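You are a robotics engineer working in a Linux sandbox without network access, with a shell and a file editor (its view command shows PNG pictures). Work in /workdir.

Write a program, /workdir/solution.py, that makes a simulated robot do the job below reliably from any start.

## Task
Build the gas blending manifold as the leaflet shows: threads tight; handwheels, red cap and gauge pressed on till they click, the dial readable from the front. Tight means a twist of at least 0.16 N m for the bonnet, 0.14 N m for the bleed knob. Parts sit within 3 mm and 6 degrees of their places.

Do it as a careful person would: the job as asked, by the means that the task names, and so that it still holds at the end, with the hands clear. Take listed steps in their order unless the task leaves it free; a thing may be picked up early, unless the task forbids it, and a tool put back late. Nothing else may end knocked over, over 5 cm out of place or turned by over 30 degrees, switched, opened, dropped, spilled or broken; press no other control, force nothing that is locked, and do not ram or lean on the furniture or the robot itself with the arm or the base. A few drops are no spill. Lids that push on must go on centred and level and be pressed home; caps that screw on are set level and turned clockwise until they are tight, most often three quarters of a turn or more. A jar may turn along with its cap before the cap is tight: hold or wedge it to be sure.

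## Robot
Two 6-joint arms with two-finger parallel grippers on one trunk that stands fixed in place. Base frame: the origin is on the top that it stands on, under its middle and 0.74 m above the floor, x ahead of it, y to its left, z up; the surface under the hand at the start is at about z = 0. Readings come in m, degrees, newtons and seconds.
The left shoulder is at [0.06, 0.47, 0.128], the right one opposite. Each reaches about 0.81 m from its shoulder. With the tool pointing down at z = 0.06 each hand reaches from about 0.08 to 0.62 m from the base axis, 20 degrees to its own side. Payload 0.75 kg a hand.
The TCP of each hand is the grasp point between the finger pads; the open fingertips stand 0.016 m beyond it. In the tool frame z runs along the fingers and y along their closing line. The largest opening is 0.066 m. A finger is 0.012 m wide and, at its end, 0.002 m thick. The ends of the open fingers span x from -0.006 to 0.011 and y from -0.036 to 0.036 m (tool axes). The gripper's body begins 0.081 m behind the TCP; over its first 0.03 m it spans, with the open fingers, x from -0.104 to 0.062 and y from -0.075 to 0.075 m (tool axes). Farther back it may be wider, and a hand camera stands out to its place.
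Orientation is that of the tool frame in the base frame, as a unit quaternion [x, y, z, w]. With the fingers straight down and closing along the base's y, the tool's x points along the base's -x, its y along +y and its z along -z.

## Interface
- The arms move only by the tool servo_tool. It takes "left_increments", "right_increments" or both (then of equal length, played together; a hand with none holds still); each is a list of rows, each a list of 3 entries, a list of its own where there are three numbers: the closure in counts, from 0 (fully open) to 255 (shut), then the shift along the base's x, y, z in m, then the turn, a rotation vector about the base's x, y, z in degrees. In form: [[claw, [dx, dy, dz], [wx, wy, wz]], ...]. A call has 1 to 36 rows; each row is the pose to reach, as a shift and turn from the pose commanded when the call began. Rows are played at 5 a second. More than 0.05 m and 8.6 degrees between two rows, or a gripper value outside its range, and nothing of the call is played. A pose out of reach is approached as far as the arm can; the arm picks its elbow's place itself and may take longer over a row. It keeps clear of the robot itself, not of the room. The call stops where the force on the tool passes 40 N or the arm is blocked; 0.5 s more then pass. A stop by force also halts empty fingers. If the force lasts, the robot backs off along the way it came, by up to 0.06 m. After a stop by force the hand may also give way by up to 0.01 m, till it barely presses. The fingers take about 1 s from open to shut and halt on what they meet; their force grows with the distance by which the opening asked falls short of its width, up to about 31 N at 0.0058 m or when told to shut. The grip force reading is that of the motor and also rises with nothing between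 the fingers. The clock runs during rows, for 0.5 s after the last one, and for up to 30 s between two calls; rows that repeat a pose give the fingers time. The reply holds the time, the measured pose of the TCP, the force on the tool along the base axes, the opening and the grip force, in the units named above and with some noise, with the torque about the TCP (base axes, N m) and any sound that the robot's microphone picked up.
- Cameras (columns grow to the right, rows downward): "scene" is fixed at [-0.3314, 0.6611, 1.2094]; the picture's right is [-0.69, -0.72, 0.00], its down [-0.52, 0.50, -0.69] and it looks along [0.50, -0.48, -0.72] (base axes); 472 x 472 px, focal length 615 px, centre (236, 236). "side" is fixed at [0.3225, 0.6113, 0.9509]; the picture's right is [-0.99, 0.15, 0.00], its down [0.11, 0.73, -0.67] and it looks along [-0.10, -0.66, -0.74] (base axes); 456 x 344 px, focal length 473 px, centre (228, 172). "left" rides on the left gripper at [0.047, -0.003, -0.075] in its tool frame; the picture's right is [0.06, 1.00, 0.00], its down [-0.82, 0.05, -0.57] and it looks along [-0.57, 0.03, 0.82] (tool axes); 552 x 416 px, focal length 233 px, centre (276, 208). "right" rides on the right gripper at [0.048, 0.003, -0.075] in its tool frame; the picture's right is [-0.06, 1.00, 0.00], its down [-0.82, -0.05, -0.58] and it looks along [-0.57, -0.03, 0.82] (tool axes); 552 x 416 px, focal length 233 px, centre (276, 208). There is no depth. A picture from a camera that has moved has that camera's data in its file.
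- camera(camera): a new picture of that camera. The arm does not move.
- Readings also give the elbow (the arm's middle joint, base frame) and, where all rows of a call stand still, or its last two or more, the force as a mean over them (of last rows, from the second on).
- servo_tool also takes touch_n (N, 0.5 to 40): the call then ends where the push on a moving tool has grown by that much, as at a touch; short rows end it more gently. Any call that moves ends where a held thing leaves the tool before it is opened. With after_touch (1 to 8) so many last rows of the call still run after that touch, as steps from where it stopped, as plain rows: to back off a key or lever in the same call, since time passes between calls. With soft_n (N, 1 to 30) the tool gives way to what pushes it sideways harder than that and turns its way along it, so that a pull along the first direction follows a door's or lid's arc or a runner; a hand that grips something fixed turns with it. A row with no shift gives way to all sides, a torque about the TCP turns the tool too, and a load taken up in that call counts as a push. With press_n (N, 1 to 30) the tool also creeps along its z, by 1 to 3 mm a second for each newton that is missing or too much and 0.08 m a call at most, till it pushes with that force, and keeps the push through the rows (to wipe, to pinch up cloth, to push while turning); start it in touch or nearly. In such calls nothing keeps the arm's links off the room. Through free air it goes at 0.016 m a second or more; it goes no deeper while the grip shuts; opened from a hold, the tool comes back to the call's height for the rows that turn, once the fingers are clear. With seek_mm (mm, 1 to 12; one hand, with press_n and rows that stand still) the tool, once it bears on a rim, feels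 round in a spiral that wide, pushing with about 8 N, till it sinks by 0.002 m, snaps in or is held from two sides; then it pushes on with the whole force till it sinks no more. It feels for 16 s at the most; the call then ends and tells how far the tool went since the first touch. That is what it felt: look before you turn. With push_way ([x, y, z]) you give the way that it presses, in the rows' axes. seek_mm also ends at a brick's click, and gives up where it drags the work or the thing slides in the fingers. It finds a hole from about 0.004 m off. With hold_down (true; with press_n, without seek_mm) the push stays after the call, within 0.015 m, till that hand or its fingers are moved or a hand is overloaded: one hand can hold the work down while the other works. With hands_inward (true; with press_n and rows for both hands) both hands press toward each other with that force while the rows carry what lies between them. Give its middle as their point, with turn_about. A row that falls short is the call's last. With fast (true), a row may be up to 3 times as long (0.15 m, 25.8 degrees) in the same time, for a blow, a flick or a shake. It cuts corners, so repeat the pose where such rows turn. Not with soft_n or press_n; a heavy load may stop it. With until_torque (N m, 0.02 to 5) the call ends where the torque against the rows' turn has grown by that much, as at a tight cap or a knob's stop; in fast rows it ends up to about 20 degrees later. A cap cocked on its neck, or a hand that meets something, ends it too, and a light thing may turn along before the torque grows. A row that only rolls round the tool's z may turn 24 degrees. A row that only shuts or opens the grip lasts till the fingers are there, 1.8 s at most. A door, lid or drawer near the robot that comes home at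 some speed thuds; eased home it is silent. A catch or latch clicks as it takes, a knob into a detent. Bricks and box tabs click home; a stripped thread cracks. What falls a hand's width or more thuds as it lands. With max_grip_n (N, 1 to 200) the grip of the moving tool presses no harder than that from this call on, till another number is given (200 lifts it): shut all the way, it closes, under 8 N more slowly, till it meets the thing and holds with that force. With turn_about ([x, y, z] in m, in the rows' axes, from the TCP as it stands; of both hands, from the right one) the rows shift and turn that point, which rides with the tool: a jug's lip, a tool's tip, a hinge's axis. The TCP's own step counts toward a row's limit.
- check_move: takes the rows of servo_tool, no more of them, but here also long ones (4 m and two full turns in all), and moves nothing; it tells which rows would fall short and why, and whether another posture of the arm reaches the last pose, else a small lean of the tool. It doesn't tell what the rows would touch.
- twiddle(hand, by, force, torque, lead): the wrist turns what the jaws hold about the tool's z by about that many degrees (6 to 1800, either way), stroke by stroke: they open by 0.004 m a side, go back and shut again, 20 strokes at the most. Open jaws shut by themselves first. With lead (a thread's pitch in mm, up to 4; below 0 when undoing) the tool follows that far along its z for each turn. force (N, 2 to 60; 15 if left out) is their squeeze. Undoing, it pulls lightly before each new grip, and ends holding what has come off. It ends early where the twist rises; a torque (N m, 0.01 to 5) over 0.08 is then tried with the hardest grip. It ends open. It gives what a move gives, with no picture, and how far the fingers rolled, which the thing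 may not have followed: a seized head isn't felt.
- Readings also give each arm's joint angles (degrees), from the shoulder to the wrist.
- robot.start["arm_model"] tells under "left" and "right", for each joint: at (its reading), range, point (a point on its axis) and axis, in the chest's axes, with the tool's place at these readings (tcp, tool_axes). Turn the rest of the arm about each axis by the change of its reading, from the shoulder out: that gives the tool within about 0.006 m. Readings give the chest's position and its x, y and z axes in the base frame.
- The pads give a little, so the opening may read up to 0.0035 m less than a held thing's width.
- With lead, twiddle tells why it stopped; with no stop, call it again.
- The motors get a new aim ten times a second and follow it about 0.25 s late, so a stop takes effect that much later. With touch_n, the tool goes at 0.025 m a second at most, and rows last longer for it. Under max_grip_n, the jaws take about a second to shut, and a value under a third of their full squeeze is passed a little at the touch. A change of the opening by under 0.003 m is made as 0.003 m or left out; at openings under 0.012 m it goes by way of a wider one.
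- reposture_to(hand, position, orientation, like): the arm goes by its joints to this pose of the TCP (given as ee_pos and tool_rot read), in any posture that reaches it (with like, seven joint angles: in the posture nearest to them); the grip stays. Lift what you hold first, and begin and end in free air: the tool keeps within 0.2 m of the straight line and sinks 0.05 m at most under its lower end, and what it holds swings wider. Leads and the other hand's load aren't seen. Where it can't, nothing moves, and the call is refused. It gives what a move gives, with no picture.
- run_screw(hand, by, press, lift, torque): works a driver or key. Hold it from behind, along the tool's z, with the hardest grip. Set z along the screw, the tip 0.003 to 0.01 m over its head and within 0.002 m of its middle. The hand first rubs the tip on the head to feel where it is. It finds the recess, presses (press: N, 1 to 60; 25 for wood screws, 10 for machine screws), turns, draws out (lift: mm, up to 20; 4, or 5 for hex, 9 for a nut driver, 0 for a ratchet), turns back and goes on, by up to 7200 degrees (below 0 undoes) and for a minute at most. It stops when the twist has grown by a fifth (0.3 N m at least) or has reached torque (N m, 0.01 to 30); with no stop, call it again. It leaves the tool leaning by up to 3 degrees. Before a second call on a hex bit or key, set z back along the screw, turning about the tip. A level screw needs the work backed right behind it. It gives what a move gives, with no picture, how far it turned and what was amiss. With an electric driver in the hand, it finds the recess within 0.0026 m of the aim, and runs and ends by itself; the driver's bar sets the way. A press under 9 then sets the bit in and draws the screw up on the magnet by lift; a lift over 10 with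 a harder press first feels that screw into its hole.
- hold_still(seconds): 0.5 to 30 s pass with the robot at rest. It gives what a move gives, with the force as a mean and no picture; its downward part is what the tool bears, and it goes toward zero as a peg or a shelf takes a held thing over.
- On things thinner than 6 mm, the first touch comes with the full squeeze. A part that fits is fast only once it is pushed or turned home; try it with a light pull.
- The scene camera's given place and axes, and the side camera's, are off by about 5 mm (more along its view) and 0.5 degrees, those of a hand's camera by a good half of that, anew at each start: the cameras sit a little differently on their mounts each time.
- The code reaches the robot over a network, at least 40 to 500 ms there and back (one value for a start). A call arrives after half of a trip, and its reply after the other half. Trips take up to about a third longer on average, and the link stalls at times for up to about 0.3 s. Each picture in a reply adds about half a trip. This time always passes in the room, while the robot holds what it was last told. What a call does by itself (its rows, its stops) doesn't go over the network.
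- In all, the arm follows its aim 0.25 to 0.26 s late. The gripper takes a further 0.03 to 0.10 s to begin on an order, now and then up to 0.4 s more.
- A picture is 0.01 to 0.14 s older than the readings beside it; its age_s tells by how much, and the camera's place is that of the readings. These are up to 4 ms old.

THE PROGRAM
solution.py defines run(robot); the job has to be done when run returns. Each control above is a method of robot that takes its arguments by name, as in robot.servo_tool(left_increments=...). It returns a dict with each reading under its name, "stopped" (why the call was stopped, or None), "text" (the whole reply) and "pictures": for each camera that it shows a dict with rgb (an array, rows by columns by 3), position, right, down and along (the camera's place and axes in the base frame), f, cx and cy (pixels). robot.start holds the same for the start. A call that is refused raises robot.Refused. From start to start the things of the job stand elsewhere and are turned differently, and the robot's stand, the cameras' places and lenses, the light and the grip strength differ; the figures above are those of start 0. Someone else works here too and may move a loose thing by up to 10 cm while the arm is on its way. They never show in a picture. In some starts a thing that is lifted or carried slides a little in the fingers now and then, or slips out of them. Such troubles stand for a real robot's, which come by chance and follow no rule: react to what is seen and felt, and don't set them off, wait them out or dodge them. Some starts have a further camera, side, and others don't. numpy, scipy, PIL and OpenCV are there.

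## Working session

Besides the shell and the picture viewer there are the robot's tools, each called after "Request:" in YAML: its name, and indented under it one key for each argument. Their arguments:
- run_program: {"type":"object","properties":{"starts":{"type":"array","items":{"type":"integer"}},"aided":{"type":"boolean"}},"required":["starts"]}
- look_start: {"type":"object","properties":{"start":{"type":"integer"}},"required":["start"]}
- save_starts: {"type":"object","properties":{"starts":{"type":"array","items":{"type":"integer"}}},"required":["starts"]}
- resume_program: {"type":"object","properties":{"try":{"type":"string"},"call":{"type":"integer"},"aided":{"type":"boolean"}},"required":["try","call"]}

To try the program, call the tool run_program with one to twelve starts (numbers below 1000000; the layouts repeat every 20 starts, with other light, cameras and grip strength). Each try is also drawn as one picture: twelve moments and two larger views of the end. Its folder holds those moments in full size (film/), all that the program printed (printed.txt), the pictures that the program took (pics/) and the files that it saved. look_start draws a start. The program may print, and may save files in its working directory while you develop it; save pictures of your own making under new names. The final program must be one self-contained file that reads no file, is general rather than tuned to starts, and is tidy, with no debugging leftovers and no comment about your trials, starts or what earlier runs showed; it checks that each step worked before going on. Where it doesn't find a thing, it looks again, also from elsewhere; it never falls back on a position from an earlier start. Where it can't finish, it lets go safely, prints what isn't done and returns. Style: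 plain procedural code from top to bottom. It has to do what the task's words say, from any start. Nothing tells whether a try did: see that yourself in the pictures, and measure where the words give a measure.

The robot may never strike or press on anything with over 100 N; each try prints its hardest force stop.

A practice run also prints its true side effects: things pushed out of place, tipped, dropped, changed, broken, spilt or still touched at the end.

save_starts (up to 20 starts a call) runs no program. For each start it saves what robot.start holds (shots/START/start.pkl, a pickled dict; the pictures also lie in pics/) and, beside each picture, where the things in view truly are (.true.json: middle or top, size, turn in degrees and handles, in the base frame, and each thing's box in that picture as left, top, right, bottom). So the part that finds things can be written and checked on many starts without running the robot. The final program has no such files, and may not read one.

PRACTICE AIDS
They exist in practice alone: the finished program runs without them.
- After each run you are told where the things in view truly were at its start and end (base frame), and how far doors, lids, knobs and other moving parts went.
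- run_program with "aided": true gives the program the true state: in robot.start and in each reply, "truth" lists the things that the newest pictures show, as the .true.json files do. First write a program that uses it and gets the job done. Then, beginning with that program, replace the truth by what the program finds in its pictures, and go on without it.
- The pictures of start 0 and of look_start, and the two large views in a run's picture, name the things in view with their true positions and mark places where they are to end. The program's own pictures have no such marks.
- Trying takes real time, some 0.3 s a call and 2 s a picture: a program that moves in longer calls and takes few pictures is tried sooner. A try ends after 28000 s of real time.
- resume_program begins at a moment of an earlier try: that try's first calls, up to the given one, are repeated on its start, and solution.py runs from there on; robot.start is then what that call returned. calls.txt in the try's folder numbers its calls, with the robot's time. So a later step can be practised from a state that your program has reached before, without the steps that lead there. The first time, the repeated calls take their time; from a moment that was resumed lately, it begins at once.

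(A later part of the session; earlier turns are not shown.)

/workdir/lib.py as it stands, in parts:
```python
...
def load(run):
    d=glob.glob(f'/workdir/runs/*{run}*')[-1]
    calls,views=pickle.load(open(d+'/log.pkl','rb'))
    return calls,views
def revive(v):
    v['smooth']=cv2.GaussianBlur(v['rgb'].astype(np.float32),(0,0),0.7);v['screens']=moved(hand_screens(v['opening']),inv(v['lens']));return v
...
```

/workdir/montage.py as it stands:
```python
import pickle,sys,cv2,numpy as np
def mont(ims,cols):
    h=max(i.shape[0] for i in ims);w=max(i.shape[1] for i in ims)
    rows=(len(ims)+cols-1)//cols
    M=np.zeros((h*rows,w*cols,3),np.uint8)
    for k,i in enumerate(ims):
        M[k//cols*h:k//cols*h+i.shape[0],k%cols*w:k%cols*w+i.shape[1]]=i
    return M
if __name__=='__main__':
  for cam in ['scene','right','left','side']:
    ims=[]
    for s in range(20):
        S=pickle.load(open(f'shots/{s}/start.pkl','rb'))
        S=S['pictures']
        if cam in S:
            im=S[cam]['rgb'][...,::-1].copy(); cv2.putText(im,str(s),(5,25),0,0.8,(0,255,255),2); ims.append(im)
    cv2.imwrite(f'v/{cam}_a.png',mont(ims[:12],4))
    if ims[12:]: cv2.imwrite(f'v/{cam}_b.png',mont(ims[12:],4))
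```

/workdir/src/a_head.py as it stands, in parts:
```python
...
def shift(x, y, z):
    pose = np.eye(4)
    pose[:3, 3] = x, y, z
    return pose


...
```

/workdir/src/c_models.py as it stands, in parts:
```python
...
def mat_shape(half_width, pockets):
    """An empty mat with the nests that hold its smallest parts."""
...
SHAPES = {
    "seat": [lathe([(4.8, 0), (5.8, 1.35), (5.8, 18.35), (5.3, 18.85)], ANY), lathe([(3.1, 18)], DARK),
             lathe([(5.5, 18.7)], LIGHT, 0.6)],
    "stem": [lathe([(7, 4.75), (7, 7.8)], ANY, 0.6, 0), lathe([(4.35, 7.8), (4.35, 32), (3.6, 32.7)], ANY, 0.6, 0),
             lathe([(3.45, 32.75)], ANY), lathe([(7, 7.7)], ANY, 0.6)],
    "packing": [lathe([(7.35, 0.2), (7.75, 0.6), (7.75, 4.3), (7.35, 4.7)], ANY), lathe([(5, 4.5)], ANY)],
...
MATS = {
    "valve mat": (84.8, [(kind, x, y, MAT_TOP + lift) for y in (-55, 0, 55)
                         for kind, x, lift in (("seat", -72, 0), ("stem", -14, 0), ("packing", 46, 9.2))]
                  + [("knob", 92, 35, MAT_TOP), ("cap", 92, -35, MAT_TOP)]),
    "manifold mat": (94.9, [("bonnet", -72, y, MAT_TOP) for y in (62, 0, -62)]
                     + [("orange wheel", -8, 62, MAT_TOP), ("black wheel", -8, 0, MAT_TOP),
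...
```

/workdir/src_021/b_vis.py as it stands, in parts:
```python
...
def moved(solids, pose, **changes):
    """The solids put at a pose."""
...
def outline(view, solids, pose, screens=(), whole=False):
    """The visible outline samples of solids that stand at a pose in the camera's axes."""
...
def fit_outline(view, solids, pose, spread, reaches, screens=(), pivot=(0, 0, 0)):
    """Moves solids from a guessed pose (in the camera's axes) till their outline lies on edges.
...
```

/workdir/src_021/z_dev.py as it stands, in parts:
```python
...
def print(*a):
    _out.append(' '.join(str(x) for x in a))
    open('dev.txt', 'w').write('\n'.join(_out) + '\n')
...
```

View /workdir/start0/pics/000_side.png

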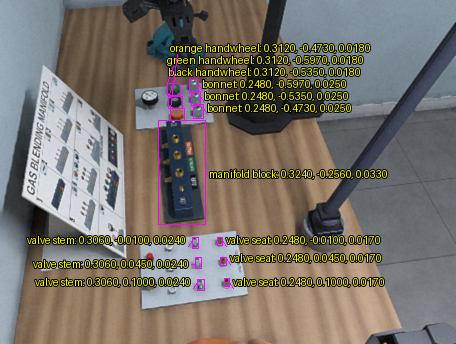

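```bash
cd /workdir; cat > t37.py <<'E'
from lib import *
import re,collections
note=lambda *a:None
res=collections.defaultdict(list)
for run in ('025_start15','025_start16','025_start17','025_start19'):
    calls,views=load(run); L=open(f'runs/{run}/dev.txt').read().split('\n')
    parts=[(kind,name,shift(x,y,z)) for name,(hw,p) in MATS.items() for kind,x,y,z in p]
    gone=set()
    for l in L:
        m=re.match(r'\[\d+ v(\d+)\] ===== (.*) (-?\d+\.0) t',l)
        if not m: continue
        k=m.group(2); i=int(m.group(1))+1
        cur=next(j for j,p in enumerate(parts) if p[0]==k and j not in gone); name=parts[cur][1]
        for step,vi in enumerate((i,i+1)):
            v=revive(views[vi]); place=v['fits'][0]['pose']; v['fits']=[]
            for j,(kind,n,pose) in enumerate(parts):
                if n!=name or j==cur: continue
                others=[s for jj,(k2,n2,p2) in enumerate(parts) if n2==name and jj!=j and jj not in gone for s in moved(SHAPES[k2],place@p2,margin=1.0) if not s['flat']]
                nests=moved([s for s in mat_shape(*MATS[name]) if not s['flat']],place,margin=0.0)
                f=fit_outline(v,SHAPES[kind],place@pose,(1,1,0.1,.5,.5,.1),(3,2),v['screens']+others+nests)
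                full=outline(v,SHAPES[kind],place@pose,whole=True)['weights'].sum()
                res[kind,j in gone].append((f['share'],f['length']/max(full,1e-6),np.linalg.norm((place@pose)[:3,3])))
        gone.add(cur)
for k in sorted(res):
    a=np.array(res[k]); g=a[a[:,1]>0.5]
    print(k,'n',len(a),'visible',len(g),'share pct',np.percentile(g[:,0],[0,2,10,50,90,98,100]) if len(g) else '')
E
python t37.py
```

```text
('black wheel', False) n 24 visible 8 share pct [0.79 0.79 0.79 0.81 0.83 0.83 0.83]
('black wheel', True) n 24 visible 22 share pct [0.   0.   0.   0.01 0.03 0.05 0.06]
('bonnet', False) n 24 visible 18 share pct [0.54 0.54 0.54 0.6  0.66 0.67 0.67]
('bonnet', True) n 120 visible 24 share pct [0.   0.   0.01 0.03 0.13 0.19 0.19]
('cap', False) n 80 visible 28 share pct [0.65 0.72 0.81 0.84 0.87 0.91 0.91]
('gauge', False) n 48 visible 33 share pct [0.55 0.57 0.58 0.71 0.78 0.81 0.82]
('green wheel', False) n 32 visible 15 share pct [0.62 0.63 0.65 0.72 0.78 0.79 0.8 ]
('green wheel', True) n 16 visible 4 share pct [0.01 0.01 0.01 0.01 0.02 0.02 0.02]
('knob', False) n 72 visible 32 share pct [0.69 0.69 0.72 0.78 0.83 0.86 0.87]
('knob', True) n 8 visible 0 share pct 
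('orange wheel', False) n 40 visible 20 share pct [0.64 0.65 0.67 0.76 0.82 0.83 0.84]
('orange wheel', True) n 8 visible 0 share pct 
('packing', False) n 168 visible 59 share pct [0.46 0.49 0.68 0.77 0.84 0.86 0.87]
('packing', True) n 72 visible 40 share pct [0.06 0.07 0.1  0.18 0.29 0.37 0.38]
('seat', False) n 24 visible 2 share pct [0.7  0.7  0.7  0.71 0.73 0.73 0.73]
('seat', True) n 216 visible 45 share pct [0.03 0.04 0.05 0.08 0.14 0.16 0.17]
('stem', False) n 96 visible 39 share pct [0.23 0.29 0.59 0.68 0.77 0.78 0.8 ]
('stem', True) n 144 visible 47 share pct [0.04 0.05 0.07 0.14 0.3  0.33 0.35]
```

```bash
cd /workdir; python - <<'E'
import re,glob,collections
R=collections.defaultdict(list)
for d in sorted(glob.glob('runs/025_*')):
    L=open(d+'/dev.txt').read().split('\n')
    for i,l in enumerate(L):
        if l.startswith('checkpoint') and 'survey' not in l:
            m=re.search(r'  fit (.*?) (\d\.\d\d)/(\d+) \[(.*?)\](.*)',L[i-1]); v=[float(x) for x in m.group(4).split()]
            R[m.group(1)].append(f"{m.group(2)}:{v[2]:+.1f}/{(v[3]**2+v[4]**2)**.5:.0f}{m.group(5).strip() and '@'+m.group(5).strip()}")
for k,v in R.items(): print(k,' '.join(v))
E
grep -h -B12 -A14 "BLOCKED bonnet" runs/025_start15/dev.txt | cut -c1-170; grep -h -E "tighten|turned" runs/025_start16/dev.txt | cut -c1-200 | head -24;  grep -h -E "push" runs/025_start16/dev.txt | cut -c1-200
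```

```text
seat 0.57:+0.2/1 0.55:+0.0/1 0.57:+0.6/1 0.65:+0.8/1 0.64:+0.2/1 0.69:+0.6/1 0.56:+0.2/1 0.59:+0.1/1 0.64:+0.2/1 0.59:+0.6/1 0.62:+0.3/1 0.61:-0.0/1 0.58:+0.1/1 0.62:+0.0/1 0.64:+0.7/1
stem 0.66:-0.6/0 0.68:-1.9/1 0.72:-0.2/0 0.81:-0.1/0 0.81:-0.2/0 0.78:-0.3/0 0.71:-1.4/0 0.72:-0.7/0 0.72:-1.2/1 0.80:-0.1/0 0.80:-0.7/0 0.74:-0.8/0 0.64:-1.4/1 0.74:-1.1/1 0.71:-0.3/0
packing 0.70:-0.4/0 0.70:-1.0/1 0.72:-0.4/1 0.70:-0.1/0 0.68:-0.4/1 0.73:-0.3/0 0.70:+0.1/1 0.73:-1.0/0 0.74:+0.3/0 0.74:+0.1/0 0.65:-0.7/1 0.70:-0.5/1 0.66:-0.8/0 0.70:-0.2/0 0.67:-0.4/0
bonnet 0.75:+0.1/0 0.72:-0.2/0 0.74:+0.5/0 0.79:-0.2/0 0.76:+0.1/0 0.80:+0.2/0 0.74:-0.1/0 0.76:-0.1/0 0.77:+0.4/0 0.73:+0.3/0 0.74:+0.2/0 0.73:+0.0/0 0.79:-0.4/0 0.75:-0.0/0 0.75:-0.3/0
black wheel 0.58:+1.8/1 0.65:+1.4/1 0.62:+1.7/0 0.63:+1.4/1 0.61:+2.0/0
green wheel 0.71:+0.4/1 0.71:+0.5/0 0.72:+0.4/1 0.72:+0.5/1 0.72:-0.1/1
orange wheel 0.70:-0.6/1 0.71:-1.0/1 0.71:-0.6/1 0.70:+0.1/1 0.71:-0.7/1
knob 0.74:-0.5/1 0.87:-0.0/1 0.77:-0.5/0 0.88:+0.1/1
cap 0.83:-0.2/1 0.77:-0.2/0 0.85:-0.3/0 0.84:+0.1/1
gauge 0.71:+0.2/0@0 0.74:-0.2/0@0
[348 v86] sight block 0.89/208 [ 0.21  0.18  0.04 -0.02 -0.36  0.13]
[348 v86]   fit bonnet 0.87/67 [-0.01 -0.    0.92  0.    0.04  0.  ] 
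[350 v87] sight block 0.88/195 [ 0.02 -0.03  0.27  0.07 -0.25  0.03]
[350 v87]   fit bonnet 0.85/67 [ 0.03 -0.   -0.11  0.    0.1   0.  ] 
[351 v87]   down [-0.31  0.82 91.88] [-0.2, 0.4, 3.4] [-0.22 -0.17] 
[352 v87]   down [-1.11  0.47 76.66] [1.1, 0.5, 1.9] [0.09 0.  ] 
[353 v87]   down [ 0.64 -0.3  69.57] [0.2, -0.1, 3.9] [ 0.16 -0.05] 
[354 v87]   down [ 0.18  0.24 67.58] [0.9, 0.1, 2.8] [ 0.17 -0.06] 
[355 v87]   down [ 0.   -0.03 64.88] [0.3, 0.7, 3.1] [ 0.16 -0.07] 
[356 v87]   down [ 0.45  0.53 62.01] [0.7, -0.4, 2.8] [-0.08  0.28] 
[357 v87]   down [-1.17  0.9  58.96] [0.5, 0.6, 2.8] [-0.34 -0.  ] 
[358 v87]   down [-1.29  0.6  58.55] [-2.1, -1.8, 8.7] [-0.28 -0.16] 
[358 v87] BLOCKED bonnet [-1.29  0.6  58.55] aim [0. 0.]
[360 v87]   down [ 0.91 -0.2  58.37] [0.3, 1.3, 2.8] [-0.14 -0.09] 
[361 v87]   down [-0.24  0.4  56.18] [0.2, 0.9, 3.3] [-0.04 -0.14] 
[362 v87]   down [ 0.26  0.17 52.69] [-0.2, -0.2, 3.8] [-0.06 -0.15] 
[363 v87]   down [ 0.41  0.66 51.54] [-2.6, -1.0, 9.4] [0.3  0.06] 
[364 v87]   down [ 0.46  0.67 51.44] [-2.3, -1.8, 14.1] [0.2  0.11] 
[364 v87] PASSED bonnet 1 [ 0.46  0.67 51.44]
[365 v88]   fit bonnet 0.72/67 [-0.19 -0.    0.13  0.    0.2   0.  ] 
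[366 v88]   turned 210 50.9 [-0.77 -0.19 50.3 ] [-2.9, -2.9, 1.7] [0.06, -0.3, 0.05] 25.4 
[370 v88]   turned 210 49.9 [-0.92  0.24 50.37] [1.5, 0.8, 5.3] [-0.17, 0.28, 0.02] 25.0 
[374 v88]   turned 210 49.0 [-0.77  0.35 48.63] [-2.6, -2.1, -0.1] [0.18, -0.29, 0.04] 25.0 
[378 v88]   turned 210 48.1 [-0.86  0.64 48.18] [-2.1, -0.7, 1.3] [0.07, -0.04, -0.01] 25.0 
[382 v88]   turned 210 47.5 [-0.89  0.2  47.27] [-1.8, -2.1, 4.8] [0.14, -0.15, 0.02] 25.0 
[386 v88]   turned 18 47.5 [-0.26 -1.62 46.93] [1.0, 0.6, 2.5] [-0.09, -0.01, -0.24] 25.0 stopped in row 4 (right hand): the torque grew by the amount asked; the commande
[387 v88]   tighten -82.1 [-0.18, 0.05, -0.11] 
[256 v74]   turned 209 50.9 [-1.07  0.41 51.46] [-1.5, -1.1, -0.2] [-0.16, -0.12, 0.11] 25.0 
[260 v74]   turned 210 49.9 [-0.86  0.19 49.34] [-2.0, -2.5, -0.3] [0.03, -0.3, 0.11] 25.0 
[264 v74]   turned 210 49.0 [-0.83  0.15 49.45] [-1.8, -3.3, -0.1] [-0.07, -0.15, 0.08] 25.0 
[268 v74]   turned 210 48.1 [-0.83 -0.12 48.17] [-1.9, -3.2, 0.9] [0.03, -0.31, 0.08] 25.2 
[272 v74]   turned 209 47.5 [-1.02  0.15 46.67] [1.4, 1.2, 0.0] [-0.1, -0.17, 0.06] 25.0 
[276 v74]   turned 21 47.5 [-0.49 -0.56 47.8 ] [-0.5, 0.8, 0.3] [-0.1, 0.02, -0.23] 25.0 stopped in row 5 (right hand): the torque grew by the amount asked; the commanded pose is now the measured one
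[277 v74]   tighten -66.5 [0.25, 0.08, -0.05] 
[278 v74]   tighten -66.3 [0.22, 0.07, 0.03] 
[279 v74]   tighten -66.3 [-0.01, 0.05, 0.36] 
[308 v81]   turned 210 50.9 [-0.49  0.33 50.68] [-2.3, -0.8, -0.3] [-0.12, -0.28, 0.08] 25.0 
[312 v81]   turned 210 49.9 [-0.06 -0.69 50.56] [0.9, 0.0, 3.4] [-0.1, -0.21, 0.09] 25.2 
[316 v81]   turned 210 49.0 [-0.27  0.13 48.88] [1.4, 0.3, 0.0] [0.04, 0.07, 0.0] 25.2 
[320 v81]   turned 210 48.1 [-0.18  0.37 48.79] [-1.7, -1.3, 1.1] [-0.1, -0.21, 0.1] 25.0 
[324 v81]   turned 210 47.5 [-0.23 -0.08 47.66] [-2.4, -1.8, 4.0] [0.11, 0.02, 0.01] 25.2 
[328 v81]   turned 21 47.5 [-0.01 -0.87 47.79] [0.9, 2.0, 2.7] [-0.13, 0.14, -0.27] 25.0 stopped in row 4 (right hand): the torque grew by the amount asked; the commanded pose is now the measured one
[329 v81]   tighten -73.8 [-0.06, 0.19, -0.14] 
[330 v81]   tighten -73.6 [0.05, 0.25, 0.05] 
[331 v81]   tighten -73.3 [-0.18, 0.19, 0.23] 
[332 v81]   tighten -72.7 [-0.24, 0.12, 0.33] 
[361 v88]   turned 210 50.9 [-1.11  1.08 49.96] [0.3, -0.4, -0.6] [-0.21, 0.3, 0.09] 25.0 
[365 v88]   turned 210 49.9 [-0.32  0.14 50.55] [-1.8, -1.6, 4.8] [-0.09, 0.1, 0.05] 25.2 
[369 v88]   turned 210 49.0 [-0.71  0.55 48.6 ] [-3.4, -3.1, 0.6] [0.15, -0.31, 0.04] 25.0 
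[373 v88]   turned 210 48.1 [-0.95  1.13 47.83] [2.1, 0.8, 7.0] [-0.21, 0.27, 0.01] 25.0 
[377 v88]   turned 210 47.5 [-0.56  0.16 47.64] [-1.8, -2.5, 4.4] [0.06, -0.02, 0.09] 25.0 
[421 v95]   push 8 [ 0.08  0.1  -0.16  0.03  0.05 -0.15] [2.37, 2.71, 10.83] 38.7 
[422 v95]   push 12 [-0.12 -0.   -0.36  0.14  0.06 -0.03] [2.16, 2.79, 13.89] 38.7 
[423 v95]   push 16 [-0.32 -0.4  -0.36  0.26  0.28 -0.15] [-0.06, -0.4, 15.39] 38.7 
[424 v95]   push 20 [-0.42 -0.6  -1.46  0.14  0.4  -0.15] [0.35, -0.04, 18.63] 38.7 heard: snap
[450 v102]   push 8 [-0.32  0.17 -0.04  0.11  0.14 -0.04] [0.11, 0.33, 7.35] 38.7 
[451 v102]   push 12 [-0.42  0.07 -0.14  0.11  0.14 -0.16] [1.57, 0.8, 10.73] 38.7 
[452 v102]   push 16 [-0.42  0.07 -0.34  0.11  0.14 -0.16] [2.27, 2.0, 15.65] 38.7 
[453 v102]   push 20 [-0.72 -0.33 -0.84  0.11  0.14 -0.16] [2.66, 2.47, 18.59] 38.7 heard: snap
[480 v109]   push 8 [ 0.14  0.07 -0.16 -0.03  0.01 -0.16] [2.26, 1.27, 8.45] 38.7 
[481 v109]   push 12 [ 0.04 -0.23 -0.26  0.31  0.13 -0.04] [2.92, 1.89, 10.64] 38.7 
[482 v109]   push 16 [-0.16 -0.33 -0.46  0.31  0.13 -0.16] [1.81, 0.46, 15.47] 38.7 
[483 v109]   push 20 [-0.26 -0.33 -0.56  0.31  0.13 -0.16] [2.9, 1.33, 17.94] 38.7 
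[484 v109]   push 24 [-1.06 -0.23 -1.36  0.31  0.13 -0.16] [4.06, 1.7, 19.31] 38.7 heard: snap
[647 v125]   push 8 [-0.41 -0.87 -1.03  0.28  1.3  -0.45] [3.72, 2.65, 8.15] 15.3 heard: snap
[674 v132]   push 8 [ 0.04 -0.14 -0.2  -0.04  0.04  0.08] [0.6, 0.88, 7.11] 48.4 
[675 v132]   push 12 [-0.06 -0.24 -0.2   0.04 -0.04  0.08] [2.13, 1.13, 9.67] 48.4 
[676 v132]   push 16 [-0.26 -0.14 -0.3  -0.04 -0.12  0.08] [4.66, 1.52, 12.11] 48.4 
[677 v132]   push 20 [-0.36 -0.14 -0.4   0.05 -0.2   0.32] [3.26, 1.9, 13.71] 48.4 
[678 v132]   push 24 [-0.36  0.36 -1.3   0.21 -0.19  0.4 ] [5.55, 3.3, 17.64] 48.4 heard: snap
```

```bash
cd /workdir; for s in 15 16 17 19; do echo "# $s"; awk '/=====/{k=$4} /tighten/{printf "%s:%s %s  ", k, $4, $NF} /stopped in row.*torque/{printf "\n%s stop: ", k}' runs/025_start$s/dev.txt; echo; grep -c crack runs/025_start$s/dev.txt; grep "closed" runs/025_start$s/dev.txt | tail -3 | cut -c1-150; done
```

```text
# 15

bonnet stop: bonnet:-60.8 -0.16]  bonnet:-60.7 0.04]  bonnet:-60.5 0.19]  bonnet:-60.0 0.35]  
bonnet stop: bonnet:-76.8 -0.04]  bonnet:-76.7 0.11]  bonnet:-76.0 0.2]  bonnet:-74.9 0.18]  bonnet:-73.5 0.24]  bonnet:-72.4 0.29]  bonnet:-71.6 0.3]  
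bonnet stop: bonnet:-82.1 -0.11]  bonnet:-82.1 0.06]  bonnet:-81.7 0.22]  bonnet:-80.5 0.22]  bonnet:-79.4 0.25]  bonnet:-78.4 0.27]  bonnet:-77.3 0.25]  bonnet:-76.1 0.3]  
knob stop: knob:8.7 -0.02]  knob:8.8 0.08]  knob:9.1 0.19]  knob:10.5 0.27]  knob:11.8 0.28]  knob:13.2 0.27]  knob:14.0 0.32]  
0
[495] t=779.3 closed pos [398.8   86.36  38.66] F [-5.56, -9.34, 0.1] M [0.05, -0.04, 0.01] w 23.4 33.2 
[629] t=1051.7 closed pos [397.71  14.63  32.74] F [-3.47, -4.46, -0.5] M [0.16, -0.17, 0.05] w 12.5 33.3 
[657] t=1086.6 closed pos [ 384.24 -526.17   54.04] F [1.21, -0.2, -0.21] M [-0.08, -0.04, 0.04] w 48.4 32.8 
# 16

bonnet stop: bonnet:-66.5 -0.05]  bonnet:-66.3 0.03]  bonnet:-66.3 0.36]  
bonnet stop: bonnet:-73.8 -0.14]  bonnet:-73.6 0.05]  bonnet:-73.3 0.23]  bonnet:-72.7 0.33]  
bonnet stop: bonnet:-88.3 -0.06]  bonnet:-88.3 0.05]  bonnet:-87.9 0.22]  bonnet:-87.2 0.22]  bonnet:-86.0 0.24]  bonnet:-84.9 0.24]  bonnet:-83.9 0.27]  bonnet:-82.2 0.27]  bonnet:-81.5 0.27]  bonnet:-80.3 0.28]  bonnet:-79.1 0.3]  
knob stop: knob:-78.8 -0.07]  knob:-78.5 0.03]  knob:-78.4 0.22]  knob:-77.9 0.29]  knob:-77.0 0.31]  
0
[493] t=755.0 closed pos [406.33  81.9   35.85] F [0.09, 0.38, 0.22] M [0.17, 0.01, -0.07] w 23.4 33.0 
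[629] t=1028.5 closed pos [407.24  10.19  32.41] F [-2.16, -3.63, -0.07] M [0.16, -0.08, -0.02] w 12.5 32.7 
[657] t=1061.6 closed pos [ 390.49 -527.42   54.15] F [0.64, -0.46, 0.1] M [-0.07, 0.0, 0.05] w 48.4 32.2 
# 17

bonnet stop: bonnet:-68.3 -0.08]  bonnet:-68.3 0.03]  bonnet:-67.6 0.25]  bonnet:-66.9 0.35]  
bonnet stop: bonnet:-70.4 0.01]  bonnet:-70.4 0.11]  bonnet:-70.1 0.32]  
bonnet stop: bonnet:-82.0 -0.06]  bonnet:-81.9 0.03]  bonnet:-81.6 0.25]  bonnet:-80.8 0.29]  bonnet:-79.9 0.26]  bonnet:-78.2 0.3]  
knob stop: knob:3.3 -0.08]  knob:3.5 0.14]  knob:4.1 0.24]  knob:5.3 0.22]  knob:6.4 0.23]  knob:7.5 0.31]  
0
[501] t=789.7 closed pos [420.02  72.63  38.28] F [-3.54, -6.16, 0.16] M [0.17, -0.15, 0.03] w 23.4 32.1 
[636] t=1069.0 closed pos [417.53   0.43  33.97] F [1.25, 1.81, 0.45] M [-0.18, 0.03, 0.04] w 12.6 32.8 
[665] t=1104.5 closed pos [ 389.02 -536.56   52.  ] F [3.51, -0.79, 0.67] M [-0.02, 0.35, 0.03] w 48.3 32.9 
# 19

bonnet stop: bonnet:-78.1 -0.06]  bonnet:-78.0 0.05]  bonnet:-77.7 0.2]  bonnet:-76.7 0.31]  
bonnet stop: bonnet:-86.3 -0.05]  bonnet:-86.3 0.13]  bonnet:-85.8 0.18]  bonnet:-84.3 0.24]  bonnet:-83.3 0.23]  bonnet:-82.8 0.32]  
bonnet stop: bonnet:-92.5 0.03]  bonnet:-92.3 0.14]  bonnet:-92.2 0.24]  bonnet:-91.2 0.28]  bonnet:-90.1 0.32]  
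knob stop: knob:-75.9 -0.03]  knob:-75.8 0.2]  knob:-75.8 0.27]  knob:-74.8 0.31]  
0
[496] t=803.1 closed pos [404.12  80.27  36.54] F [-5.05, -8.53, -0.28] M [-0.08, 0.05, 0.0] w 23.4 33.0 
[631] t=1085.8 closed pos [403.21  11.77  34.51] F [-1.04, -0.57, -0.09] M [-0.06, -0.08, 0.04] w 12.6 33.0 
[657] t=1118.9 closed pos [ 386.31 -527.93   52.95] F [1.35, -0.46, 0.49] M [-0.03, 0.26, -0.01] w 48.2 32.9 
```

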